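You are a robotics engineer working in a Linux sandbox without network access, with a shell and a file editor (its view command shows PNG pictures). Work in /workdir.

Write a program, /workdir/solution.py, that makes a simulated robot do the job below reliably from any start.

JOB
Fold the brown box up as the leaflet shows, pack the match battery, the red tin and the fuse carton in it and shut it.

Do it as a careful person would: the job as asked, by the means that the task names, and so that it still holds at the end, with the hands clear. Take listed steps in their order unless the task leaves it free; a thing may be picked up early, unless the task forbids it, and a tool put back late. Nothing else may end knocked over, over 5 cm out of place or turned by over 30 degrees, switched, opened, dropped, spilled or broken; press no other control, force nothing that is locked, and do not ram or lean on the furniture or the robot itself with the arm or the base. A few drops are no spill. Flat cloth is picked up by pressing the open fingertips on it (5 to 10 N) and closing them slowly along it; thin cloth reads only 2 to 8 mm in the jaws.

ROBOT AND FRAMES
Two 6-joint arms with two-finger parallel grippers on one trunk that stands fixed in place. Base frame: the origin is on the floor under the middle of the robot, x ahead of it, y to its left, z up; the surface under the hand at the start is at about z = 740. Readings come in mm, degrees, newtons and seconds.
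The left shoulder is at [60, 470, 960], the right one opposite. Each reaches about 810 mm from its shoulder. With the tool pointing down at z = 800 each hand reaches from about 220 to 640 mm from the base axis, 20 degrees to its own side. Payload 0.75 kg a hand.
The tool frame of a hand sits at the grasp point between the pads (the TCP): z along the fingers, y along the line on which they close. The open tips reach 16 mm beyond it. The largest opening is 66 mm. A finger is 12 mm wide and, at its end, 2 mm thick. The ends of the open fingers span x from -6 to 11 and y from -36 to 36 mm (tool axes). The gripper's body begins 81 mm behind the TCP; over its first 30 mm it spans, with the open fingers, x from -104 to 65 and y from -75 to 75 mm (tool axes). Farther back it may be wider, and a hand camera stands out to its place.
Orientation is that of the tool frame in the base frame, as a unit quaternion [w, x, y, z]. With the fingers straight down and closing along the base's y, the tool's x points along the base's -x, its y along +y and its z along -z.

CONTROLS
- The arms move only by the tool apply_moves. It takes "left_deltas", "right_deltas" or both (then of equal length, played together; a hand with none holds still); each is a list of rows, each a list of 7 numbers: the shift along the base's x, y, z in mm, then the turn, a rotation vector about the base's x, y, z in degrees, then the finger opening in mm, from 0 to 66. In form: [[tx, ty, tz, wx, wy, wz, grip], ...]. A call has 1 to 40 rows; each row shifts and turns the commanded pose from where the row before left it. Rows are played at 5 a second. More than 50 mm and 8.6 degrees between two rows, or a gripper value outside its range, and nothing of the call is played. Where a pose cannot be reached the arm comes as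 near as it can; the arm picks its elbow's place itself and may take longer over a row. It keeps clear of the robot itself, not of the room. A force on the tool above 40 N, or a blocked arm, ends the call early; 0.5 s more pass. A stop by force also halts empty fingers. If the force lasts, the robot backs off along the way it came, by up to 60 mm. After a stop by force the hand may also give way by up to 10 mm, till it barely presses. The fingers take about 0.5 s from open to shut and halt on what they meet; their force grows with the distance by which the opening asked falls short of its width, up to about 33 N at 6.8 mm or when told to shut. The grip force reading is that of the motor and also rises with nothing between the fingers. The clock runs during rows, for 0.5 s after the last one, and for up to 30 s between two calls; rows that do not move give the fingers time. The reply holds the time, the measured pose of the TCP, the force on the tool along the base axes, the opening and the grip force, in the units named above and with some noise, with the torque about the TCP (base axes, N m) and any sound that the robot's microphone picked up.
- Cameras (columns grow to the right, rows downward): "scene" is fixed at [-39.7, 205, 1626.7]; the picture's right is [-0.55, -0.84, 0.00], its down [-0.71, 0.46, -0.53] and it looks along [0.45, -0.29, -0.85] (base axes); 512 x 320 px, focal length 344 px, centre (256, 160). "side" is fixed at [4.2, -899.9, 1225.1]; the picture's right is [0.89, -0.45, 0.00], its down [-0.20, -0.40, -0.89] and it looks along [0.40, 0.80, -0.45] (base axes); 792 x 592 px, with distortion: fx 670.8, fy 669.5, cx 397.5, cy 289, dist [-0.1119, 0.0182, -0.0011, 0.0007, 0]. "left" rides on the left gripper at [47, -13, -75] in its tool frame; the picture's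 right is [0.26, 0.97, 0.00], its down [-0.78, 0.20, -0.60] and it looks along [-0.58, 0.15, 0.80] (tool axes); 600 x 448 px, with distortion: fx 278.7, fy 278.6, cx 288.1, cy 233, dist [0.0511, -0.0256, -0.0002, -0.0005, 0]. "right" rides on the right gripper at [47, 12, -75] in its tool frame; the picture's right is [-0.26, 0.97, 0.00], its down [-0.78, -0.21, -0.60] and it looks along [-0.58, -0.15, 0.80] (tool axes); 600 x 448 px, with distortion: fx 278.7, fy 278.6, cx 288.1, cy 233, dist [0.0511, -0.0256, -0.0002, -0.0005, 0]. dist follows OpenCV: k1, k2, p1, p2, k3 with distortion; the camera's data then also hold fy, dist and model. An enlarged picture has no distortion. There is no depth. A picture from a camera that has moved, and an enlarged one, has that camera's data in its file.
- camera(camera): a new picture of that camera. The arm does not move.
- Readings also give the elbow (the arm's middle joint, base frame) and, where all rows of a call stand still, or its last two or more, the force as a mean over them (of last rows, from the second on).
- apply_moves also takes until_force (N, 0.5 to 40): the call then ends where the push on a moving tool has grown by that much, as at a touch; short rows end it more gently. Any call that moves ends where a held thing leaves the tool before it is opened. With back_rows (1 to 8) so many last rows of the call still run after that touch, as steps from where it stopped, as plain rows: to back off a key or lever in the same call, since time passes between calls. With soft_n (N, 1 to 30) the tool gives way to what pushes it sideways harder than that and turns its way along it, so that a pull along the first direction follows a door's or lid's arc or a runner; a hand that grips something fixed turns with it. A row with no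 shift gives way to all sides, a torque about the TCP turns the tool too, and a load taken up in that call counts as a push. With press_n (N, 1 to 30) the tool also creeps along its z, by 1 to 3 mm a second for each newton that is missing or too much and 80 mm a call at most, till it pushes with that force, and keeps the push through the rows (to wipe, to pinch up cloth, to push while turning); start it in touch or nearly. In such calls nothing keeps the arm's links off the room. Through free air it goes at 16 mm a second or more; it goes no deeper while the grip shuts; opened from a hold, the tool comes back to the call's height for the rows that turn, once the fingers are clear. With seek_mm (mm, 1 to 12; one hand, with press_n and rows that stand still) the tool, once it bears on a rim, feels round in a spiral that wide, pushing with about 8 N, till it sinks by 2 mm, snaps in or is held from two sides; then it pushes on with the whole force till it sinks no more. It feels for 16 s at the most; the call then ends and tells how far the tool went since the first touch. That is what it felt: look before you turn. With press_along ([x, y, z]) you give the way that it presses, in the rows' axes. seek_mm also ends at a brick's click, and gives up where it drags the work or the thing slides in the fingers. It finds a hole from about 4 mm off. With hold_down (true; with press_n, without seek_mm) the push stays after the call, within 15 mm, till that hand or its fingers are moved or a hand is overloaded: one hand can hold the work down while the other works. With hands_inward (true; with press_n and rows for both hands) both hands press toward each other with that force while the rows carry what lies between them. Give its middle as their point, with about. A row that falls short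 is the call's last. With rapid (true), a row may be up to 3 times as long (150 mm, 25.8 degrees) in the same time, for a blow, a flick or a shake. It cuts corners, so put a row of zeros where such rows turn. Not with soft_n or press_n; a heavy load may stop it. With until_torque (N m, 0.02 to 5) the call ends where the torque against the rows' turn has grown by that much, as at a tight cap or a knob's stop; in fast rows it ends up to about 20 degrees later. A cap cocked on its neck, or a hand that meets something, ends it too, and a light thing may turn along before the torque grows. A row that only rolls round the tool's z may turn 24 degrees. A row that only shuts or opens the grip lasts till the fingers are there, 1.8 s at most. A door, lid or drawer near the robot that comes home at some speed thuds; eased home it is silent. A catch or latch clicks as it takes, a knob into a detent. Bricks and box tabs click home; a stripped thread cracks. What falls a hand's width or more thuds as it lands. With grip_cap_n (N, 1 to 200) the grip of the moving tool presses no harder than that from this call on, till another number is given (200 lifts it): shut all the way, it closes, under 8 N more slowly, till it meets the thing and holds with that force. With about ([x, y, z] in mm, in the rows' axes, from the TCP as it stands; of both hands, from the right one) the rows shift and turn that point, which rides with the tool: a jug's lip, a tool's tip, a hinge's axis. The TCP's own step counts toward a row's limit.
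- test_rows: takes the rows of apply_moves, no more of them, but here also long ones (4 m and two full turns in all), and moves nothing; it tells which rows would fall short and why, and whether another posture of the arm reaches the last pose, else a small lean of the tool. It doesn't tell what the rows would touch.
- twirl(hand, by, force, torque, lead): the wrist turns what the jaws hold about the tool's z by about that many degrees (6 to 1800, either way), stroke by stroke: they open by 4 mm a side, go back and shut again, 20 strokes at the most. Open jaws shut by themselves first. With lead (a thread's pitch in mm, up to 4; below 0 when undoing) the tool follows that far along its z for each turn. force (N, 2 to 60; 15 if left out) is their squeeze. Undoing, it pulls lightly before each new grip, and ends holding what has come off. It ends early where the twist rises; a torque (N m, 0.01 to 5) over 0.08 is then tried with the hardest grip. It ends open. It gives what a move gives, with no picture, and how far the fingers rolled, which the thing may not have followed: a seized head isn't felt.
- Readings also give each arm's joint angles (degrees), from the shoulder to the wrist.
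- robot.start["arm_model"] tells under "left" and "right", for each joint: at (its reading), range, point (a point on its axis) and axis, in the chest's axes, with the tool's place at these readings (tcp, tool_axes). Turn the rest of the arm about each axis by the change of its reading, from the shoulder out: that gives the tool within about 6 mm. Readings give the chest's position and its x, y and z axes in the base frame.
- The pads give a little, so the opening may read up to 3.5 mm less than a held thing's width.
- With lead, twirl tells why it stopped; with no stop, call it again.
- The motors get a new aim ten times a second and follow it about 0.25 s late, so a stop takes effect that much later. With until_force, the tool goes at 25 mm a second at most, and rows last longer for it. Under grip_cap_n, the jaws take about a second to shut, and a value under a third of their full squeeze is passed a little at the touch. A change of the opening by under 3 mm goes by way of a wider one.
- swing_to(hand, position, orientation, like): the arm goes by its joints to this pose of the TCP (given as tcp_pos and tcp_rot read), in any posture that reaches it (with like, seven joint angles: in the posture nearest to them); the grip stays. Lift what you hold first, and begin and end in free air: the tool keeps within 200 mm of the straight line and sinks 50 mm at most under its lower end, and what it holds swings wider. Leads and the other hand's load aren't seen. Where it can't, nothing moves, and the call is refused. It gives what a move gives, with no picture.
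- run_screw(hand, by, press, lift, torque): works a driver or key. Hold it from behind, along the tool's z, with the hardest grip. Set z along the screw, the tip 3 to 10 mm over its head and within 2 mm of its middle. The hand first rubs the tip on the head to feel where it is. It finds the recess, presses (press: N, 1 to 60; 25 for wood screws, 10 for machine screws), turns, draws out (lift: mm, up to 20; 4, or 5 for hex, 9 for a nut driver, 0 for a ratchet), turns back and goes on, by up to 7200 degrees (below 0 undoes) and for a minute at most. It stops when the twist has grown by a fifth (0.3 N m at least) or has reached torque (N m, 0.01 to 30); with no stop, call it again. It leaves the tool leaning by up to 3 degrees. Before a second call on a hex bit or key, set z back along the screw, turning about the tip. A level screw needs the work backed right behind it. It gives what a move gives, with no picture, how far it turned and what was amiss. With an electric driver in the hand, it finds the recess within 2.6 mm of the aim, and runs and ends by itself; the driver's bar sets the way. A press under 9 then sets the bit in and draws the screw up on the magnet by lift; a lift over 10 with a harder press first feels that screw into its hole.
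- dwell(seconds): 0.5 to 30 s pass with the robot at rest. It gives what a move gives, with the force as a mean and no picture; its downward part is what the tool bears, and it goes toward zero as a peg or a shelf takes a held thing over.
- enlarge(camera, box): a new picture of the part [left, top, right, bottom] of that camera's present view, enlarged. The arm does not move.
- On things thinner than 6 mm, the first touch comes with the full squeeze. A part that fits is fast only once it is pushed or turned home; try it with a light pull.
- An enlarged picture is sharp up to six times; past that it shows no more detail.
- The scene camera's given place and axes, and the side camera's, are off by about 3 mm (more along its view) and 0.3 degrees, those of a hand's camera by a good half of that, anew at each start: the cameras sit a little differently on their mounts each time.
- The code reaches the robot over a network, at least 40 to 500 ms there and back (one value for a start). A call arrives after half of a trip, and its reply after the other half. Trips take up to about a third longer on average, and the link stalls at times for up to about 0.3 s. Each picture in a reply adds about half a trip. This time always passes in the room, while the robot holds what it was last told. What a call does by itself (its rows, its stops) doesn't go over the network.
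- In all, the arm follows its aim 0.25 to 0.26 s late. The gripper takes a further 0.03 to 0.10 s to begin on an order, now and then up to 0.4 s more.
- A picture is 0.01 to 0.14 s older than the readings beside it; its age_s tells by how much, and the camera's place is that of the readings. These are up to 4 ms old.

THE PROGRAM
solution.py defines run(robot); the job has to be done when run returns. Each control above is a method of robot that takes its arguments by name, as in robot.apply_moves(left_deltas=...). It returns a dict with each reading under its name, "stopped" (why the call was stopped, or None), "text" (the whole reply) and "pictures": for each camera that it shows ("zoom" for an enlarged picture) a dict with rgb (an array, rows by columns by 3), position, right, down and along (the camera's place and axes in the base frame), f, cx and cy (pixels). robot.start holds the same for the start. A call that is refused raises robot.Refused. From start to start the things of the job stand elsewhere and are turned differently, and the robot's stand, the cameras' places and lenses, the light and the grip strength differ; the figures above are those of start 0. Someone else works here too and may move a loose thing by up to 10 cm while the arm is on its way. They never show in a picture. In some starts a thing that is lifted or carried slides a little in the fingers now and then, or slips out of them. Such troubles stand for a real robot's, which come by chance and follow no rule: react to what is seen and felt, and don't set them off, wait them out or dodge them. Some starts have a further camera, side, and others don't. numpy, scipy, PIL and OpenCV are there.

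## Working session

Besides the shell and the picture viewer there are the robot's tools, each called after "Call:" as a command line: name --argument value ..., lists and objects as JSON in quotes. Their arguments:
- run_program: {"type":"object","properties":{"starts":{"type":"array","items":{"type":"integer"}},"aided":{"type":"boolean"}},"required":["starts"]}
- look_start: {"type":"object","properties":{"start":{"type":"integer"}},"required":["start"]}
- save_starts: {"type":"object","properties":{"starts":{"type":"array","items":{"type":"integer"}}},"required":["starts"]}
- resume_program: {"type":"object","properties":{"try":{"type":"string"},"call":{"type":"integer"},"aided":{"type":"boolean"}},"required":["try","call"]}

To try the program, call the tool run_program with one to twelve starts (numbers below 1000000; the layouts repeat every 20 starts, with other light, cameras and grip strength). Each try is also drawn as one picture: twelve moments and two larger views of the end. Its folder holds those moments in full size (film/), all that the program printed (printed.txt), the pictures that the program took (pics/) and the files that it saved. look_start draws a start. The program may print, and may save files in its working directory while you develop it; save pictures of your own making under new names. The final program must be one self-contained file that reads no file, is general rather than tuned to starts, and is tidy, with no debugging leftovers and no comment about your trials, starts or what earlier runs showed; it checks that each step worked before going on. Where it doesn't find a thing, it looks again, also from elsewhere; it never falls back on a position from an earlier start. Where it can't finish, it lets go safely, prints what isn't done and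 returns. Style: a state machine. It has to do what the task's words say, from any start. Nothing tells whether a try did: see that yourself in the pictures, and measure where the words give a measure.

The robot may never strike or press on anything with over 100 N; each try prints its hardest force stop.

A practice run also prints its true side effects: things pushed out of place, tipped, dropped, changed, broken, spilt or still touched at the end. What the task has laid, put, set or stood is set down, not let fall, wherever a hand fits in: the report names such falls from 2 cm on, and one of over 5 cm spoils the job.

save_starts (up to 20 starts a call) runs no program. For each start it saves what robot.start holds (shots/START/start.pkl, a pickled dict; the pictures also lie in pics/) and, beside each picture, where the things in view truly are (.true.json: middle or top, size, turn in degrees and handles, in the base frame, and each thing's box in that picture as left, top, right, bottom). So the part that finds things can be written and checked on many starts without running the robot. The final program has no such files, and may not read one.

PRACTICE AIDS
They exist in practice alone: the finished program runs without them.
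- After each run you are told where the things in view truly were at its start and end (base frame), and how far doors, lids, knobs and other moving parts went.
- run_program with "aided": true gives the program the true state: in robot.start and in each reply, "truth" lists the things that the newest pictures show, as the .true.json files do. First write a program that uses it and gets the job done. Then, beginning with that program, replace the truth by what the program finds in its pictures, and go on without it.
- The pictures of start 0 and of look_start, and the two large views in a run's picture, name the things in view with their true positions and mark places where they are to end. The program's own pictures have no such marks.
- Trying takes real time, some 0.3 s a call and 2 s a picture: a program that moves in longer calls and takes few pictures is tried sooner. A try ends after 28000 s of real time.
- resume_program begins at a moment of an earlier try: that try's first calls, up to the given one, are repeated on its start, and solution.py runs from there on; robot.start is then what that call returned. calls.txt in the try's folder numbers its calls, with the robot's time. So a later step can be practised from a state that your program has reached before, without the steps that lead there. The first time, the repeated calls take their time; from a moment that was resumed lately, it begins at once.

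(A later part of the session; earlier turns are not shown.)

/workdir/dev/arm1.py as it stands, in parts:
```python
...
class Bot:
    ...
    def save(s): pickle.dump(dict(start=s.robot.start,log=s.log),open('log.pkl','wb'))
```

View /workdir/runs/101_start85/film.png

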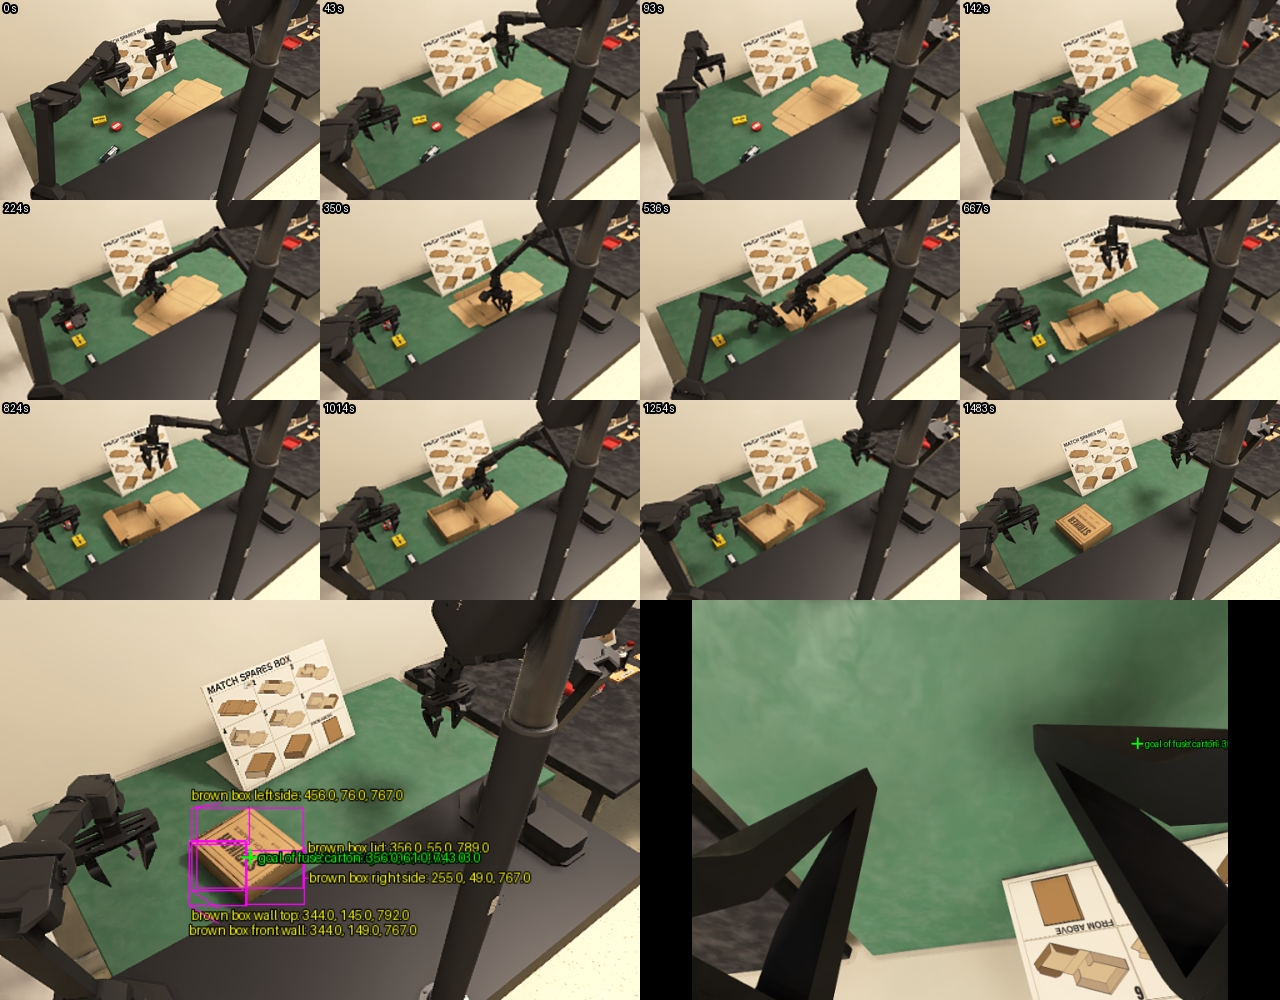

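```bash
cd /workdir; cat src/f_pack.py; ls runs/101_start85; sed -n '700,800p' runs/101_start85/calls.txt | cut -c1-170
```

```text
# ---------------------------------------------------------------- packing

GRASP_HEIGHT = 4.0    # of the fingertips over an item's underside


def clearance(point, outlines):
    """How far a point lies from the nearest of some outlines, seen from above."""
    return min([-cv2.pointPolygonTest(np.float32(outline[:, :2]), tuple(point[:2].tolist()), True)
                for outline in outlines] + [np.inf])


def grasp(hand, item, obstacles, pitches):
    """The most upright way, and of those the roomiest, to hold an item across its width, or None."""
    away = atan2(*(item.centre - hand.shoulder)[1::-1])
    yaws = away + vec(0, 30, -30, 60, -60, 90) if item.round else [away + wrap(item.yaw - away, 180)]
    point, half = item.centre + GRASP_HEIGHT * Z, item.size[1] / 2 + 10

    def room(turn):
        return min(20, *[clearance(point + side * turn[:, 1], obstacles) for side in (-half, half)])

    for pitch in pitches:
        turns = [hand.easiest(point, leaning(upright(level(yaw)), level(yaw), pitch)) for yaw in yaws]
        turns = [turn for turn in turns
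                 if room(turn) > 2 and all(hand.reaches(point + up * Z, turn) for up in (0, 70))]
        if turns:
            return max(turns, key=room)
    return None


def holds(hand):
    return 12 < hand.gap < 64 and hand.squeeze > 4


def pick_up(hand, item, turn, confirm):
    """Tells whether the item is in the hand."""
    point = item.centre + GRASP_HEIGHT * Z
    hand.travel(point + 60 * Z, turn, OPEN)
    confirm()
    hand.settle(point + 28 * Z, turn, within=2.5)
    hand.move(Goal(grip=item.size[1] + 20), Goal(point), step=12)
    note("around", hand)  #D
    hand.move(Goal(grip=0, rows=4), grip_cap_n=22)
    note("gripped", hand)  #D
    return holds(hand)


def carry(hand, item, turn, spot, yaw, lift):
    """Lift the held item, take it over a spot, turned as told or end for end, and set it down.

    Tells whether it stayed in the hand.
    """
    point = spot + GRASP_HEIGHT * Z
    spins = range(-90, 91, 15) if item.round else [yaw - item.yaw + half for half in (0, 180)]
    choices = [(abs(wrap(spin)), about_z(spin) @ turn) for spin in spins]
    choices = [choice for choice in choices
               if all(hand.reaches(point + up * Z, choice[1], 1) for up in (0, lift))]
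    if not choices:
        raise Trouble(f"the {item.name} cannot be set down there")
    turn = min(choices, key=lambda choice: choice[0])[1]
    hand.move(Goal(hand.at() + 30 * Z), step=20)
    if holds(hand):
        hand.move(Goal(vec(*hand.at()[:2], point[2] + lift)), Goal(point + lift * Z, turn), step=25)
    if holds(hand):
        hand.settle(point + 26 * Z, turn, within=3)
        hand.move(Goal(point + 4 * Z), Goal(point - Z), Goal(force=-5 * Z, rows=2), step=8)
    note("set", hand)  #D
    stayed = holds(hand)
    hand.push(Goal(force=-2 * Z, grip=min(OPEN, item.size[1] + 14), rows=3), grip_cap_n=FULL_GRIP)
    hand.rise(spot[2] + 80)
    return stayed


# ---------------------------------------------------------------- the lid

class Lid:
    """The right hand raises the lid from behind and braces it, the left one tucks the flap in."""

    def __init__(self, link, box):
        self.link, self.left, self.right, self.box = link, link.left, link.right, box
        self.ahead = box.way(0, 1)

    def bent(self, back, lid, flap=None):
        return self.box.bent(back=back, lid=lid, flap=flap or self.box.angle["flap"])

    def on_lid(self, back, lid, distance):
        return self.bent(back, lid).on("lid", 0, PANELS["lid"].pivot[1] - distance, 0)

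    def rolled(self, hand, roll):
        """Closing along the box's length, with the fingers pointing ahead by `roll`."""
        straight = hand.easiest(self.box.at(0, -60, 60), upright(self.box.way(1, 0)))
        return leaning(straight, self.ahead, roll)

    def finger(self, hand, gap, ahead):
        """The tip of the finger that is ahead (1) or behind (-1)."""
        return TIP + ahead * np.sign(self.rolled(hand, 0)[:, 1] @ self.ahead) * gap / 2 * Y

    def astride(self, hand, behind, ahead, **more):
        span = ahead - behind
        return Goal((ahead + behind) / 2, self.rolled(hand, atan2(span[2], span @ self.ahead)),
                    norm(span), **more)

    def close(self):
        """Tells whether the lid went down. It is given up as soon as something jams."""
        self.hold_box()
        if self.box.raised < 25:
            self.lift()
        if self.box.raised < 55:
            steep = self.raise_from_behind()
        else:
            steep = self.right.travel(self.box.at(0, -290, 140), self.rolled(self.right, 62), 0)
        self.link.clear_height = TABLE + 205
        braced = steep and self.push_back_wall() and self.fold_over()
        if dev_fail("fold"): braced = False  #D
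        self.release_box()
        down = braced and self.tuck()
        if not down:
            self.link.clear_height = TABLE + 250
        self.withdraw()
        return down

    def hold_box(self):
        hand, spot = self.left, self.box.at(101.5, 46, 43)
        turn = leaning(hand.easiest(spot, upright(self.ahead)), -self.ahead, 50)
        hand.travel(spot + self.box.way(0, 70, 60), turn, 26)
        hand.settle(spot + 30 * Z, turn, within=2.5)
        hand.move(Goal(spot), Goal(grip=0, rows=3), step=12)
        note("held", hand)  #D
        if not hand.pinches:
            raise Trouble("the side wall was missed")

    def haul(self, there):
        hand = self.left
        hand.settle(there.at(*self.box.local(hand.at())), about_z(there.yaw - self.box.yaw) @ hand.pose[1],
                    within=4)
        self.box = there
        self.release_box()

    def release_box(self):
        hand = self.left
        hand.bear(Goal(hand.at(), grip=20, rows=3))
        hand.move(Goal(hand.at() + self.box.way(0, 10, 14)), Goal(hand.at() + self.box.way(0, 80, 50)))

    def lift(self):
        """Raise the lid by its flap, far enough for it to stay off the table.

        It is kept taut, so that the back wall's crease bends and not the lid's own.
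        """
        hand = self.right
        if not Crease(hand, self.box, "flap").pinch(self.box.angle["flap"], 18):
            raise Trouble("the flap was missed")

        def held(back, lid, flap, stretch):
            outward = self.box.way(0, -cos(back + lid), sin(back + lid))
            return Goal(self.bent(back, lid, flap).on("flap", 0, -301 - 19) + stretch * outward,
                        self.rolled(hand, 90 - back - lid - flap))

        hand.move(held(8, 0, 82, 4), held(20, 0, 72, 9), held(33, 2, 64, 13), held(45, 5, 60, 13),
                  held(56, 10, 58, 12), step=20)
        note("lifted", hand)  #D
        hand.move(held(45, 5, 62, 5), held(33, 2, 66, 2), held(24, 0, 68, 0),
                  Goal(grip=36, rows=3), step=20)
        hand.move(Goal(hand.at() + 55 * Z - 15 * self.ahead))
        self.link.clear_height = TABLE + 150
        note("let go", hand)  #D

    def polar(self, angle, radius):
        """The fingertips at an angle about the back wall's crease."""
        return Goal(self.box.at(0, -86.5 - radius * cos(angle), radius * sin(angle)))

    def raise_from_behind(self):
        """Get under the lid and push it up and over, so that it stays steep.

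        The fingertips slide outward: so the back wall bends first, and the wings pass over the ears.
        """
        hand, turn = self.right, self.rolled(self.right, 62)
        start = self.box.at(0, -330, 34)
        hand.travel(self.box.at(0, -345, 64), turn, 0)
        hand.settle(start, turn, within=3)
        note("behind", hand)  #D
        free = hand.move(*[self.polar(*spot) for spot in
                           ((10, 184), (25, 176), (40, 176), (55, 179), (70, 182))], step=18)
        note("raised", hand)  #D
        if dev_fail("raise"): free = False  #D
        free = free and hand.move(*[Goal(self.on_lid(*spot)) for spot in
                                    ((78, 22, 135), (86, 40, 137), (89, 57, 139))], step=18)
        note("over", hand)  #D
        hand.move(Goal(self.box.at(0, -110, 165)), Goal(self.box.at(0, -290, 140)))
        note("away", hand)  #D
        return free

    def push_back_wall(self):
        """Come in low behind the raised lid and push the back wall upright."""
        hand, turn = self.right, self.rolled(self.right, 62)
        hand.move(Goal(self.box.at(0, -280, 34), turn, 0))
        hand.settle(self.box.at(0, -200, 31), turn, within=3)
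        note("low", hand)  #D
        free = hand.move(*[self.polar(angle, 60) for angle in (*range(32, 89, 8), 93)], step=12)
        note("back up", hand)  #D
        return free

    def braced(self, lid, distance, height, **more):
        return self.astride(self.right, self.bent(90, lid).on("back", 0, -86.5 - height, 0),
                            self.on_lid(90, lid, distance), **more)

    def fold_over(self):
        hand = self.right
        tip, flatter = hand.at(), self.rolled(hand, 44)
        hand.move(Goal(tip, flatter), Goal(tip, flatter, 32, tool=self.finger(hand, 32, 1), rows=3))
        note("open", hand)  #D
        for state in ((45, 22, 34), (54, 35, 33), (61, 44, 32), (67, 46, 32)):
            if not hand.move(self.braced(*state, rows=4), persist=True):
                return False
            note("fold", hand)  #D
        return True

    def tucking(self, lid, flap, farther=0):
        """`farther` makes up for the box giving way."""
        return self.astride(self.left, self.on_lid(90, lid, 143 - farther),
                            self.bent(90, lid, flap).on("flap", 0, -301 - 23, farther), rows=3)

    def pressing(self, lid, gap, **more):
        return Goal(self.on_lid(90, lid, 143), self.rolled(self.left, 0), gap,
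                    tool=self.finger(self.left, gap, -1), **more)

    def tuck(self):
        """Bend the flap in and press the lid down; the box backs up against the bracing finger."""
        hand, rest = self.left, self.box.angle["flap"]
        brace = self.box.local(self.right.at(self.finger(self.right, self.right.gap, -1)))[1]
        say("   brace", brace)  #D
        self.box = self.box.moved(self.box.at(0, brace + 88), self.box.yaw)
        first = self.pressing(46, OPEN)
        hand.travel(first.point + 15 * Z, first.turn, OPEN, first.tool)
        hand.settle(first.point, first.turn, first.tool, within=2.5)
        for goal in (self.pressing(56, OPEN, rows=3), self.pressing(66, OPEN, rows=3),
                     self.tucking(66, rest - 12), self.tucking(65, 82), self.tucking(65, 103),
                     self.tucking(66, 103, 7), self.tucking(78, 103, 7), self.tucking(80, 100),
                     self.pressing(80, 36, rows=5), self.pressing(90, 36, rows=4)):
            if not hand.move(goal, persist=True):
                return False
            note("tuck", hand, self.finger(hand, hand.gap, 1))  #D
            if dev_fail("tuck"): return False  #D
        hand.push(Goal(force=-15 * Z, rows=3))
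        note("home", hand)  #D
        return self.felt_down

    @property
    def felt_down(self):
        """Whether the fingers that press on the lid stand as low as the box's rim."""
        return self.left.at()[2] < TABLE + 63

    def press_home(self):
        """Press down a lid whose flap is in the box."""
        spot = self.box.on("lid", 0, PANELS["lid"].pivot[1] - 143, 0)
        press_on(self.left, spot, self.rolled(self.left, 0), 10, 0)
        self.left.push(Goal(self.on_lid(90, 90, 143), rows=4), Goal(force=-20 * Z, rows=3))
        down = self.felt_down
        self.left.let_go(rise=5)
        self.left.rise(TABLE + 110)
        return down

    def withdraw(self):
        self.left.let_go(OPEN, 5)
        self.left.rise(self.link.clear_height - 20)
        self.right.bear(Goal(self.right.at() + self.box.way(0, -8, 5), rows=2))
        self.right.move(Goal(self.right.at() + self.box.way(0, -70, 25)), Goal(self.box.at(0, -290, 150)))
        note("withdrawn", self.right)  #D
calls.txt
film
film.png
pics
printed.txt
solution.py
700 1328.6 s camera
701 1330.4 s apply_moves
702 1331.0 s camera
703 1332.7 s apply_moves
704 1333.8 s apply_moves
705 1335.1 s apply_moves
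706 1336.2 s apply_moves
707 1338.0 s apply_moves
708 1340.9 s apply_moves
709 1342.3 s apply_moves
710 1344.5 s apply_moves
711 1345.9 s apply_moves
712 1348.0 s apply_moves
713 1349.7 s apply_moves
714 1351.3 s apply_moves
715 1353.9 s apply_moves
716 1357.0 s apply_moves
717 1357.7 s camera
718 1359.6 s apply_moves
719 1360.0 s camera
720 1363.7 s apply_moves
721 1366.6 s apply_moves
722 1367.0 s camera
723 1368.9 s apply_moves
724 1369.4 s camera
725 1371.7 s apply_moves
726 1372.2 s camera
727 1373.1 s camera
728 1377.6 s apply_moves
729 1379.2 s apply_moves
730 1381.9 s apply_moves
731 1384.5 s apply_moves
732 1385.7 s apply_moves
733 1388.3 s apply_moves
734 1392.4 s apply_moves
735 1395.9 s apply_moves
736 1397.3 s apply_moves
737 1400.0 s apply_moves
738 1401.3 s apply_moves
739 1405.5 s apply_moves
740 1408.8 s apply_moves
741 1412.3 s apply_moves
742 1414.1 s apply_moves
743 1415.8 s apply_moves
744 1416.9 s apply_moves
745 1420.8 s apply_moves
746 1423.0 s apply_moves
747 1424.7 s apply_moves
748 1426.5 s apply_moves
749 1428.3 s apply_moves
750 1430.0 s apply_moves
751 1431.8 s apply_moves
752 1433.5 s apply_moves
753 1438.3 s apply_moves
754 1439.5 s apply_moves
755 1441.0 s apply_moves
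756 1442.5 s apply_moves
757 1444.1 s apply_moves
758 1445.7 s apply_moves
759 1447.4 s apply_moves
760 1449.6 s apply_moves
761 1451.2 s apply_moves
762 1453.2 s apply_moves
763 1455.5 s apply_moves
764 1458.1 s apply_moves
765 1459.8 s apply_moves
766 1461.4 s apply_moves
767 1463.5 s apply_moves
768 1465.4 s apply_moves
769 1466.7 s apply_moves
770 1469.4 s apply_moves
771 1472.4 s apply_moves
772 1474.3 s apply_moves
773 1474.8 s camera
774 1476.9 s apply_moves
775 1477.5 s camera
776 1482.7 s apply_moves
```

```bash
cd /workdir; cat src/g_job.py
```

```text
# ---------------------------------------------------------------- the job

class State(Enum):
    FIND = "find the blank"
    MAKE_ROOM = "make room for folding"
    FAR_SIDE = "raise the far side wall"
    NEAR_SIDE = "raise the near side wall"
    EARS = "turn the four ears in"
    CREASE_INNER = "crease the inner wall"
    FRONT = "roll the front wall over and lock it"
    FAR_WING = "raise the far wing"
    NEAR_WING = "raise the near wing"
    FLAP = "raise the flap"
    PACK = "pack the battery, the tin and the carton"
    SHUT = "shut the lid"
    DONE = "done"


MOST_TRIES = {State.MAKE_ROOM: 12, State.PACK: 16}
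USUAL_TRIES = 8

# Where the box must stand (x, y, yaw, and how exactly) for the hands to reach what they work on.
FAR_STATION, NEAR_STATION, EAR_STATION = (335, -200, 0, 10), (408, -230, 0, 10), (375, -230, 0, 10)
FRONT_STATION, FAR_WING_STATION, NEAR_WING_STATION = (368, 0, -5, 10), (368, 0, -5, 22), (372, 40, 8, 10)
LID_STATION = (360, 48, 8, 22)
WORK_ZONE = (560, 215)       # the box and the hands need the table short of this x and y
EASY_REACH = 550             # from the shoulder, with the fingers straight down
PARKING = [vec(x, 268, TABLE) for x in range(270, 531, 10)]
FLOOR_MIDDLE, FLOOR_HALF = vec(0, -3), vec(101.5, 80)      # of the folded box, inside
RESTING = {"left": vec(290, 340, TABLE + 190), "right": vec(290, -480, TABLE + 190)}
SIDE_SQUASH, WING_SQUASH = (164, 24), (175, 18)            # how far and how hard they are pressed over
SIDES = ("near side", "far side")
EARS = ("near back ear", "far back ear", "far front ear", "near front ear")

# To learn a hand's errors: where on the blank it looks, from which side, how far off and how high,
# and how the picture is turned.
LEARNING_VIEWS = [(-70, 0, 40, 380, 0), (60, 70, 140, 300, 55), (-200, 70, 120, 240, 80),
                  (-70, 0, 240, 280, -80), (-200, -70, 140, 300, -50), (100, -70, 120, 230, -20),
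                  (-70, 180, 60, 330, 30)]


class Job:
    """Each state is the method of its name, and returns the state that comes next."""

    def __init__(self, robot):
        self.link = Link(robot)
        self.left, self.right = self.link.left, self.link.right
        self.sight = Sight(self.link)
        self.box = Box(vec(370, -130, TABLE), 0)
        self.tries = Counter()    # of each state
        self.bends = Counter()    # how often each panel has been bent over
        self.seen_by = []         # the hands that have seen the box since it was last touched
        self.loose = []           # the panels that were worked on since then
        self.items = [Item("match battery", (96, 34, 19), "black", (0, -38)),
                      Item("red tin", (50, 50, 22), "red", (-42, 22)),
                      Item("fuse carton", (62, 42, 21), "yellow", (38, 22))]

    def run(self, state=State.FIND):
        setbacks = Trouble, self.link.robot.Refused
        while state is not State.DONE and self.tries[state] < MOST_TRIES.get(state, USUAL_TRIES):
            self.tries[state] += 1
            if checkpoint(self, state): return  #D
            print(f"At {self.link.reply['clock']:.0f} s: {state.value}")
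            try:
                state = getattr(self, state.name.lower())()
            except setbacks as setback:
                say("TROUBLE", setback)  #D
                print(f"Setback: {setback}")
                self.seen_by = []
                with suppress(*setbacks):
                    self.let_go()
        with suppress(*setbacks):
            self.let_go()
            self.rest(self.left)
            self.rest(self.right)
        if state is State.DONE:
            print("The box is folded, packed and shut.")
        else:
            print("Not done: " + "; ".join(step.value for step in list(State)[list(State).index(state):-1]))

    # ------------------------------------------------------------ what the states share

    def let_go(self):
        for hand in (self.left, self.right):
            if hand.at()[2] < self.link.clear_height - 30 or hand.squeeze > 4:
                hand.let_go(min(OPEN, hand.gap + 22))
                hand.rise(self.link.clear_height)

    def rest(self, hand):
        spot = RESTING[hand.name]
        if norm(hand.at() - spot) > 60:
            hand.travel(spot, hand.easiest(spot, upright(-X)), OPEN)

    def other(self, hand):
        return self.left if hand is self.right else self.right

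    def touched(self, *panels, **angles):
        """The box has been handled: it may have shifted, and these panels have moved."""
        self.box = self.box.bent(**angles)
        self.seen_by, self.loose = [], list(dict.fromkeys([*self.loose, *panels, *angles]))

    def survey(self, hand, name, attempt):
        """Two pictures of the box, from either side of a panel's crease."""
        box, panel = self.box, PANELS[name]
        middle, pivot = box.at(0, -70), box.at(*panel.pivot)
        out = about_z(40 * attempt) @ box.way(*panel.outward)
        eyes = [(middle - 80 * out + 370 * Z, middle), (pivot + 50 * out + 340 * Z, (middle + pivot) / 2)]
        self.rest(self.other(hand))
        return [self.sight.view_from(hand, eye, target, box.way(0, 1)) for eye, target in eyes]

    def look(self, hands, name):
        """Find out how the box stands now, unless these hands have seen that."""
        if all(hand in self.seen_by for hand in hands):
            return
        yaw = self.box.yaw
        for attempt in range(3):
            views = [view for hand in hands for view in self.survey(hand, name, attempt)]
            if "lid" in self.loose:
                box = self.box = self.sight.opened(self.box, views)
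            else:
                if attempt:
                    _, self.box = search(self.box.moved(self.box.centre, yaw),
                                         views + self.sight.fixed_views(), 300, range(-72, 73, 6), 8)
                _, box = search(self.box, views, 130, range(-24, 25, 3), 4)
            box = self.sight.fit(box, views, self.loose)
            keep(self, views, box)  #D
            if box:
                self.box, self.seen_by, self.loose = box, list(hands), []
                self.link.clear_height = np.concatenate(box.corners())[:, 2].max(initial=TABLE + 55) + 30
                return
        raise Trouble("the box is not to be seen")

    def confirmer(self, hand, thing):
        return lambda: self.sight.confirm(hand, thing)

    def slide(self, there):
        """Move the box by a side wall that stands, or else by pressing on it."""
        hand, box = self.right, self.box
        if box.raised > 25:
            self.rest(self.right)
            self.touched()
            lid = Lid(self.link, box)
            lid.hold_box()
            self.box = there
            lid.haul(there)
            return
        self.rest(self.left)
        for name in self.walls:
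            for along in (0, 40, -40):
                crease = Crease(hand, box, name, along)
                goal = crease.hauled(box, there, 18, 15 if name == "far side" else 0)
                if all(point[0] > 250 and hand.reaches(point + up * Z, turn, 6) for up in (0, 60)
                       for point, turn in ((crease.line, crease.straight), (goal.point, goal.turn))):
                    held = crease.pinch(box.angle[name], 18, self.confirmer(hand, box))
                    self.touched()
                    if held:
                        self.box = there
                        hand.move(goal, step=16, swing=3)
                        note('hauled', hand)  #D
                        hand.settle(goal.point, goal.turn, within=4)
                        note('hauled', hand)  #D
                    crease.leave()
                    return
        for v in (-30, 30, -110, -200):
            spot, shift = box.at(0, v, CARD), there.centre - box.centre
            turn = hand.easiest(spot, upright(box.way(1, 0)))
            if hand.reaches(spot, turn, 6) and hand.reaches(spot + shift, turn, 6):
                press_on(hand, spot, turn, 30, 16, self.confirmer(hand, box))
                self.box = box.moved(there.centre, box.yaw)
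                self.touched()
                drag(hand, shift, 16)
                return
        raise Trouble("the box lies out of reach")

    @property
    def walls(self):
        """The side walls that stand."""
        return [name for name in SIDES if self.box.angle[name] > 55]

    def bring(self, station, name, hands):
        """Have the box stand at a station, seen by these hands. The flat blank keeps its turn."""
        self.look(self.seen_by or hands, name)
        x, y, yaw, within = station
        for slack in within * vec(1, 1.5, 2):
            there = (self.box.moved((x, y), yaw) if self.walls
                     else self.box.moved((x, np.clip(self.box.centre[1], y - 100, y)), self.box.yaw))
            if norm(self.box.centre - there.centre) < slack and abs(self.box.yaw - there.yaw) < slack / 2:
                self.look(hands, name)
                return
            self.look([self.right], name)
            self.slide(there)
            self.look(hands, name)
        raise Trouble("the box does not slide")

    def stand(self, name, station, wanted, squash=None, overbend=True):
        """Fold a panel up and press it over. Tells whether it keeps the wanted angle.

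        A little less will do where the card has sprung back several times.
        """
        enough = wanted - 2 * max(0, self.bends[name] - 1)
        self.look(self.seen_by or [self.right], name)
        if self.box.angle[name] < enough:
            self.bring(station, name, [self.right])
            rest, crease = self.box.angle[name], Crease(self.right, self.box, name)
            crease.land(rest, self.confirmer(self.right, self.box))
            self.touched(name)
            if (rest >= LYING or crease.break_in()) and crease.stand_up(rest < LYING):
                self.touched(**{name: enough + 6})
                if overbend:
                    crease.overbend(47, .5)
                if squash:
                    crease.squash(*squash)
                self.bends[name] += 1
            crease.leave()
            self.look([self.right], name)
        return self.box.angle[name] >= enough

    def scan_items(self, items, attempt):
        """Look for items over the whole table."""
        self.rest(self.right)
        across = about_z(25 * attempt) @ Y
        views = [self.sight.view_from(self.left, vec(x, y, TABLE + 370), vec(x + 50, y - 30, TABLE), across)
                 for x, y in ((270, 200 - 100 * attempt), (460, 200 - 100 * attempt))]
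        views += self.sight.fixed_views()
        for item in items:
            item.centre, item.yaw = vec(430, 130, TABLE), 0
            score, found = search(item, views, 330, [0] if item.round else range(0, 180, 15), 4)
            item.centre, item.yaw = found.centre, found.yaw
            say("scan", item.name, "%.2f" % score, item.centre, item.yaw)  #D

    def spot(self, item, view, radius):
        """Tells whether a view shows an item within a radius of where it was, and notes its place."""
        _, found = search(item, [view], radius, [0] if item.round else range(0, 180, 10), 3)
        found.centre[2] = TABLE + CARD * self.inside(found, 0)
        score, found = search(found, [view], 12, [0] if item.round else range(-8, 9, 2), 1)
        item_note(self, found, score, view)  #D
        if score > .55:
            item.centre, item.yaw = found.centre, wrap(found.yaw, 180)
        return score > .55

    def locate(self, item):
        """Look at an item from close by; glare or a finger may hide it, or it may have been moved."""
        for attempt in range(4):
            if attempt or item.centre is None:
                self.scan_items([item], max(0, attempt - 1))
            self.rest(self.right)
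            for offset in (vec(-30, 0, 260), vec(-110, 90, 250)):
                view = self.sight.view_from(self.left, item.centre + offset, item.centre, Y)
                if self.spot(item, view, 130):
                    return
        raise Trouble(f"the {item.name} is not to be seen")

    def inside(self, item, margin):
        """Whether an item lies on the box's floor, by a margin clear of its walls."""
        corners = self.box.local(item.footprint)[:, :2]
        return bool(np.all(abs(corners - FLOOR_MIDDLE) < FLOOR_HALF - margin))

    def obstacles(self, item):
        """The outlines of the other items, and of the panels that stand."""
        return ([other.footprint for other in self.items if other is not item]
                + [corners for corners in self.box.corners() if corners[:, 2].max() > TABLE + 20])

    def move_item(self, item, turn, spot, yaw, lift):
        if not pick_up(self.left, item, turn, self.confirmer(self.left, item)):
            raise Trouble(f"the {item.name} was missed")
        item.dropped = not carry(self.left, item, turn, spot, yaw, lift)
        if item.dropped:
            item.centre = vec(*self.left.at()[:2], TABLE)
            self.touched()
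            self.locate(item)
        else:
            item.centre, item.yaw = spot, yaw

    def draw_item(self, item, spot, most):
        """Draw an item that cannot be gripped toward a spot, by pressing on it."""
        hand, top, way = self.left, item.centre + item.size[2] * Z, (spot - item.centre) * [1, 1, 0]
        shift = way * min(1, most / max(1, norm(way)))
        turn = hand.leaned_to_reach([top, top + 30 * Z], upright(hand.shoulder - top))
        press_on(hand, top + 4 * Z, turn, 16, 12, self.confirmer(hand, item))
        item.centre, item.dropped = item.centre + shift, False
        self.touched()
        drag(hand, shift, 12)

    def park(self, item):
        """Put an item aside, well within reach."""
        obstacles = self.obstacles(item)
        turn = grasp(self.left, item, obstacles, (0, 8, 16))
        if turn is None:
            self.draw_item(item, np.mean(PARKING, 0), max(30, self.distance(item) - EASY_REACH))
        else:
            merits = [min(clearance(spot, obstacles), 220) - norm(spot - item.centre) / 20
                      for spot in PARKING]
            self.move_item(item, turn, PARKING[np.argmax(merits)], 0, 34)

    def distance(self, item):
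        """From the left shoulder, seen from above."""
        return norm((item.centre - self.left.shoulder)[:2])

    # ------------------------------------------------------------ the states

    def find(self):
        """Find the blank, and learn each hand's errors from several pictures of it."""
        self.sight.forget()
        views = self.sight.fixed_views() + [self.sight.picture(hand) for hand in (self.left, self.right)]
        _, box = search(Box(vec(370, -130, TABLE), 0), views, 320, range(-180, 180, 4), 7)
        views = []
        for hand in (self.left, self.right):
            self.rest(self.other(hand))
            for v, side, distance, height, spin in LEARNING_VIEWS:
                target = box.at(0, v)
                back = about_z(side) @ unit((hand.shoulder - target) * [1, 1, 0])
                views.append(self.sight.view_from(hand, target + distance * back + height * Z, target,
                                                  about_z(spin) @ box.way(0, 1), .01))
        found = self.sight.fit(box, views, reaches=(50, 40, 30, 20, 12, 8, 5, 5))
        keep(self, views, found, box)  #D
        if not found:
            raise Trouble("the blank is not to be seen")
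        self.box, self.seen_by = found, [self.left, self.right]
        return State.MAKE_ROOM

    def make_room(self):
        if any(item.centre is None for item in self.items):
            self.bring(FAR_STATION, "far side", [self.right])
            self.scan_items(self.items, 0)
            for item in self.items:
                self.locate(item)
        for item in sorted(self.items, key=self.distance):
            if np.any(np.all(item.footprint[:, :2] < WORK_ZONE, 1)) or self.distance(item) > EASY_REACH + 20:
                self.locate(item)
                self.park(item)
                return State.MAKE_ROOM
        return State.FAR_SIDE

    def far_side(self):
        done = self.stand("far side", FAR_STATION, 82, SIDE_SQUASH)
        return State.NEAR_SIDE if done else State.FAR_SIDE

    def near_side(self):
        done = self.stand("near side", NEAR_STATION, 82, SIDE_SQUASH)
        return State.EARS if done else State.NEAR_SIDE

    def ears(self):
        self.bring(EAR_STATION, "front", [self.right, self.left])
        ears = [name for name in EARS if self.box.angle[name] < 70]
        if not ears:
            return State.CREASE_INNER
        self.sight.confirm(self.left, self.box)
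        pin(self.left, self.box.at(0, 184, CARD), self.box.way(0, -1), 42, OPEN)
        self.touched()
        for name in ears:
            self.box.angle[name] = twist_ear(self.right, self.box, name)
        self.left.let_go()
        done = all(self.box.angle[name] >= 70 for name in EARS)
        return State.CREASE_INNER if done else State.EARS

    def crease_inner(self):
        return State.FRONT if self.stand("inner", EAR_STATION, 33, overbend=False) else State.CREASE_INNER

    def front(self):
        self.bring(FRONT_STATION, "front", [self.left, self.right])
        roll = Roll(self.link, self.box)
        self.sight.confirm(self.right, self.box)
        pin(self.right, self.box.at(0, -35, CARD), self.box.way(0, 1), 30, 18)
        self.touched(front=50, top=30, inner=75)
        roll.push_up()
        rolled = roll.roll_over()
        self.right.let_go()
        self.right.rise(TABLE + 90)
        if rolled and roll.lock():
            self.box = self.box.bent(front=90, top=80, inner=100, **dict.fromkeys(SIDES, 90))
            self.loose = ["front"]
        self.left.let_go(20, 2)
        self.left.let_go(40, 0)
        self.left.rise(TABLE + 110)
        self.look([self.right], "front")
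        return State.FAR_WING if self.box.angle["front"] > 78 else State.FRONT

    def far_wing(self):
        done = self.stand("far wing", FAR_WING_STATION, 87, WING_SQUASH)
        return State.NEAR_WING if done else State.FAR_WING

    def near_wing(self):
        done = self.stand("near wing", NEAR_WING_STATION, 87, WING_SQUASH)
        return State.FLAP if done else State.NEAR_WING

    def flap(self):
        return State.PACK if self.stand("flap", LID_STATION, 58) else State.FLAP

    def pack(self):
        self.bring(LID_STATION, "base", [self.left])
        for item in self.items:
            if item.dropped or not self.inside(item, 6):
                self.locate(item)
                turn = grasp(self.left, item, self.obstacles(item), (0, 8))
                berth = self.box.at(*item.berth, CARD)
                if turn is not None:
                    self.move_item(item, turn, berth, self.box.yaw, 70)
                elif self.inside(item, -6):
                    self.draw_item(item, berth, 30)
                else:
                    self.park(item)
                return State.PACK
        self.touched()
        self.look([self.right, self.left], "base")
        view = self.sight.view_from(self.left, self.box.at(-20, 20, 300), self.box.centre, self.box.way(0, 1))
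        for item in self.items:
            if not self.spot(item, view, 90):
                self.locate(item)
        return State.SHUT if all(self.inside(item, 6) for item in self.items) else State.PACK

    def shut(self):
        self.look([self.right, self.left], "base")
        if self.box.raised < 150:
            self.bring(LID_STATION, "base", [self.right, self.left])
        lid = Lid(self.link, self.box)
        self.sight.confirm(self.left, self.box)
        self.touched("back", "lid")
        down = lid.close() if self.box.raised < 150 else lid.press_home()
        self.look([self.left], "near side")
        return State.DONE if down and self.box.raised > 171 else State.SHUT


def run(robot):
    Job(robot).run()
```

```bash
cd /workdir; ls runs/101_start85/pics/*.png | tail -42 | tr '\n' ' '; echo; grep -n camera runs/101_start85/calls.txt | awk '$2>1220' | tr '\n' ';'; echo; sed -n '600,727p' runs/101_start85/calls.txt | tr '\n' ';' | sed 's/apply_moves/m/g'
```

```text
runs/101_start85/pics/468_right.png runs/101_start85/pics/481_left.png runs/101_start85/pics/483_left.png runs/101_start85/pics/487_right.png runs/101_start85/pics/489_right.png runs/101_start85/pics/490_right.png runs/101_start85/pics/554_right.png runs/101_start85/pics/556_right.png runs/101_start85/pics/558_right.png runs/101_start85/pics/602_right.png runs/101_start85/pics/604_right.png runs/101_start85/pics/606_right.png runs/101_start85/pics/614_right.png runs/101_start85/pics/616_right.png runs/101_start85/pics/618_right.png runs/101_start85/pics/661_right.png runs/101_start85/pics/663_right.png runs/101_start85/pics/665_right.png runs/101_start85/pics/699_right.png runs/101_start85/pics/701_right.png runs/101_start85/pics/703_right.png runs/101_start85/pics/713_left.png runs/101_start85/pics/715_left.png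 runs/101_start85/pics/718_left.png runs/101_start85/pics/720_left.png runs/101_start85/pics/731_left.png runs/101_start85/pics/733_left.png runs/101_start85/pics/745_left.png runs/101_start85/pics/747_left.png runs/101_start85/pics/757_left.png runs/101_start85/pics/759_left.png runs/101_start85/pics/761_left.png runs/101_start85/pics/763_left.png runs/101_start85/pics/765_left.png runs/101_start85/pics/780_right.png runs/101_start85/pics/782_right.png runs/101_start85/pics/785_left.png runs/101_start85/pics/787_left.png runs/101_start85/pics/789_left.png runs/101_start85/pics/790_left.png runs/101_start85/pics/838_left.png runs/101_start85/pics/840_left.png 
638:638 1223.7 s camera;640:640 1226.7 s camera;642:642 1230.8 s camera;652:652 1248.7 s camera;654:654 1250.9 s camera;656:656 1254.3 s camera;658:658 1256.8 s camera;669:669 1277.9 s camera;671:671 1280.2 s camera;683:683 1302.5 s camera;685:685 1304.9 s camera;694:694 1321.0 s camera;696:696 1323.7 s camera;698:698 1326.0 s camera;700:700 1328.6 s camera;702:702 1331.0 s camera;717:717 1357.7 s camera;719:719 1360.0 s camera;722:722 1367.0 s camera;724:724 1369.4 s camera;726:726 1372.2 s camera;727:727 1373.1 s camera;773:773 1474.8 s camera;775:775 1477.5 s camera;
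600 1149.6 s m;601 1150.0 s camera;602 1152.5 s m;603 1153.0 s camera;604 1158.1 s m;605 1158.5 s camera;606 1160.1 s m;607 1161.7 s m;608 1163.4 s m;609 1164.9 s m;610 1166.0 s m;611 1167.8 s m;612 1169.0 s m;613 1170.4 s m;614 1172.6 s m;615 1175.7 s m;616 1178.7 s m;617 1180.6 s m;618 1183.8 s m;619 1185.3 s m;620 1189.8 s m;621 1191.7 s m;622 1194.8 s m;623 1196.8 s m;624 1198.0 s m;625 1199.7 s m;626 1201.0 s m;627 1202.6 s m;628 1204.8 s m;629 1206.1 s m;630 1207.8 s m;631 1209.5 s m;632 1212.9 s m;633 1214.3 s dwell;634 1217.1 s m;635 1219.1 s m;636 1220.7 s m;637 1223.3 s m;638 1223.7 s camera;639 1226.2 s m;640 1226.7 s camera;641 1230.3 s m;642 1230.8 s camera;643 1232.3 s m;644 1233.5 s m;645 1236.1 s m;646 1237.4 s m;647 1238.6 s m;648 1240.6 s m;649 1241.9 s m;650 1245.5 s m;651 1248.2 s m;652 1248.7 s camera;653 1250.5 s m;654 1250.9 s camera;655 1253.9 s m;656 1254.3 s camera;657 1256.3 s m;658 1256.8 s camera;659 1258.5 s m;660 1260.5 s m;661 1262.9 s m;662 1264.2 s m;663 1267.9 s m;664 1269.3 s m;665 1271.4 s m;666 1273.0 s m;667 1274.9 s m;668 1277.4 s m;669 1277.9 s camera;670 1279.7 s m;671 1280.2 s camera;672 1282.0 s m;673 1283.8 s m;674 1286.2 s m;675 1287.6 s m;676 1291.6 s m;677 1293.1 s m;678 1294.3 s m;679 1296.5 s m;680 1298.0 s m;681 1299.6 s m;682 1302.1 s m;683 1302.5 s camera;684 1304.4 s m;685 1304.9 s camera;686 1306.5 s m;687 1308.2 s m;688 1310.6 s m;689 1312.0 s m;690 1315.6 s m;691 1317.2 s m;692 1318.6 s m;693 1320.5 s m;694 1321.0 s camera;695 1323.2 s m;696 1323.7 s camera;697 1325.6 s m;698 1326.0 s camera;699 1328.2 s m;700 1328.6 s camera;701 1330.4 s m;702 1331.0 s camera;703 1332.7 s m;704 1333.8 s m;705 1335.1 s m;706 1336.2 s m;707 1338.0 s m;708 1340.9 s m;709 1342.3 s m;710 1344.5 s m;711 1345.9 s m;712 1348.0 s m;713 1349.7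 s m;714 1351.3 s m;715 1353.9 s m;716 1357.0 s m;717 1357.7 s camera;718 1359.6 s m;719 1360.0 s camera;720 1363.7 s m;721 1366.6 s m;722 1367.0 s camera;723 1368.9 s m;724 1369.4 s camera;725 1371.7 s m;726 1372.2 s camera;727 1373.1 s camera;
```

```bash
cd /workdir; python3 -c "
from PIL import Image, ImageDraw
names=['745','747','757','759','761','763','765','785','787','789']
ims=[Image.open(f'runs/101_start85/pics/{n}_left.png').convert('RGB').resize((450,336)) for n in names]
W=Image.new('RGB',(450*4,336*3))
for i,(n,im) in enumerate(zip(names,ims)):
    ImageDraw.Draw(im).text((4,4),n,fill=(255,255,0)); W.paste(im,(450*(i%4),336*(i//4)))
W.save('my/s85pack.png')"
```

```text
(no output)
```

View /workdir/my/s85pack.png

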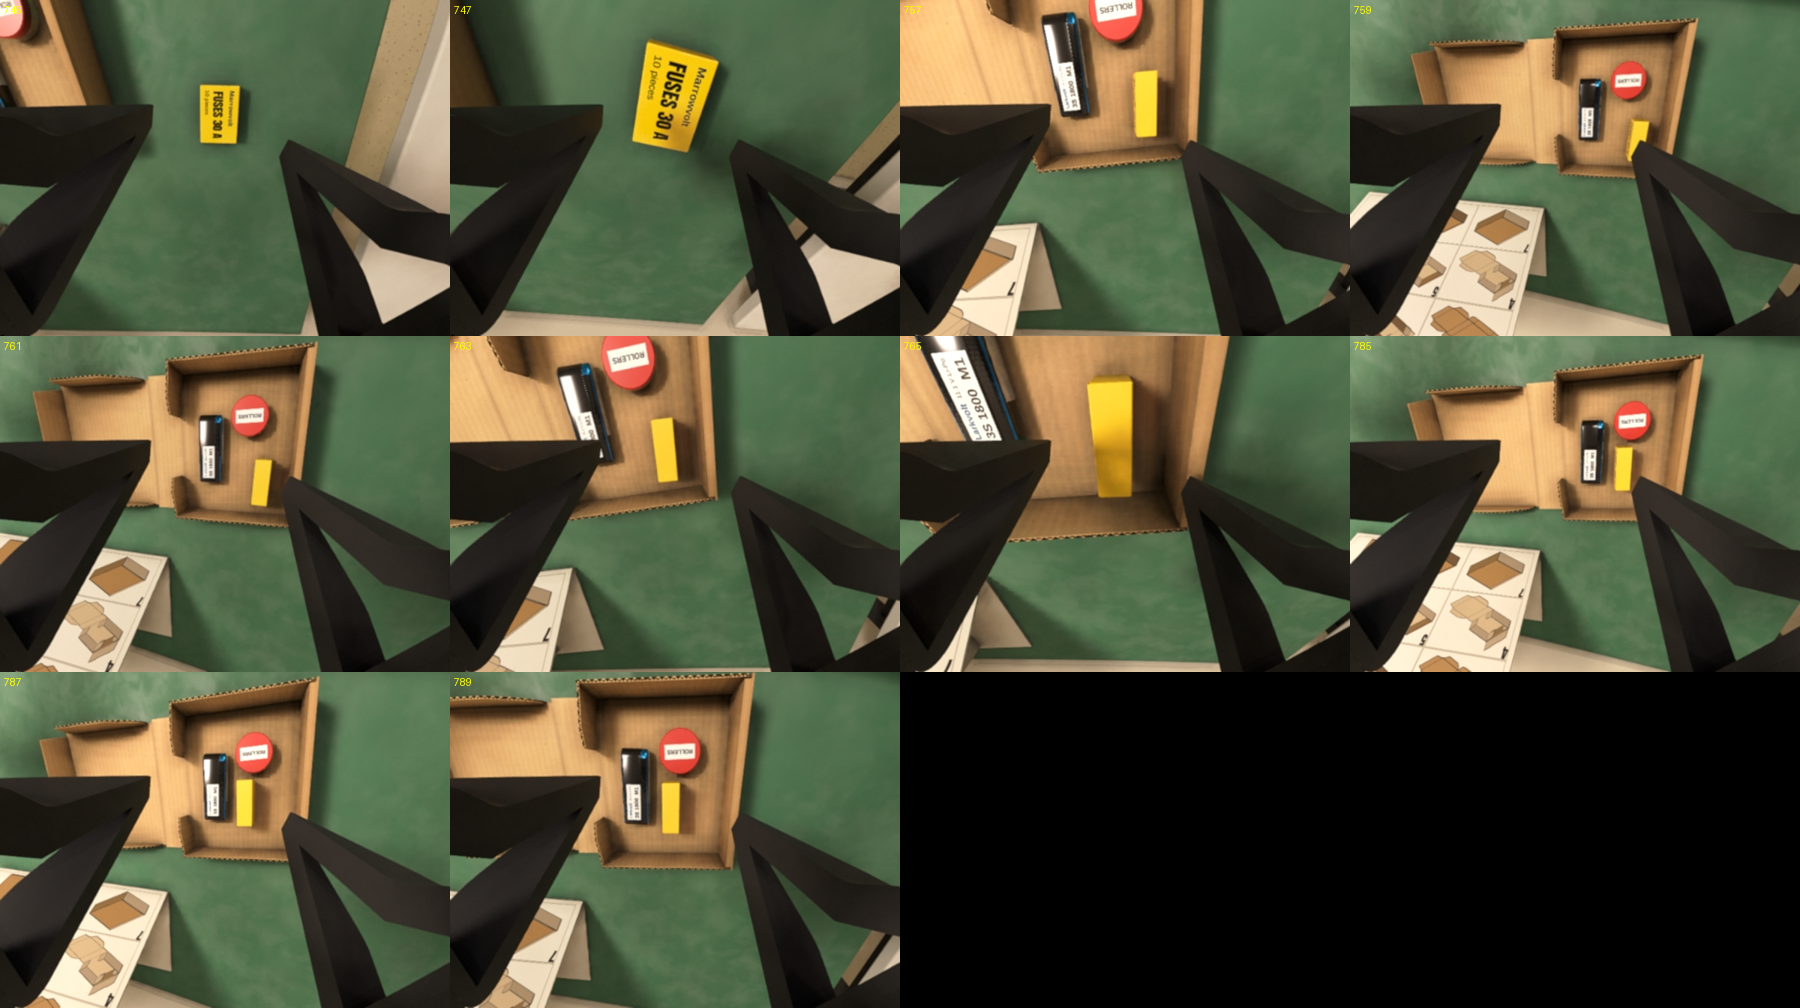

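```bash
cd /workdir; python3 -c "
from PIL import Image, ImageDraw
import glob
W=Image.new('RGB',(320*6,240*4))
for i,s in enumerate(range(74,86)):
    d=f'runs/101_start{s}'
    L=sorted(glob.glob(d+'/pics/*_left.png'),key=lambda p:int(p.split('/')[-1].split('_')[0]))
    a=Image.open(L[-4]).convert('RGB').resize((320,240))
    f=Image.open(d+'/film.png').convert('RGB').crop((60,640,540,1000)).resize((320,240))
    ImageDraw.Draw(a).text((4,4),str(s),fill=(255,255,0))
    W.paste(a,(320*(i%6),480*(i//6))); W.paste(f,(320*(i%6),480*(i//6)+240))
W.save('my/b101.png')"
```

```text
(no output)
```

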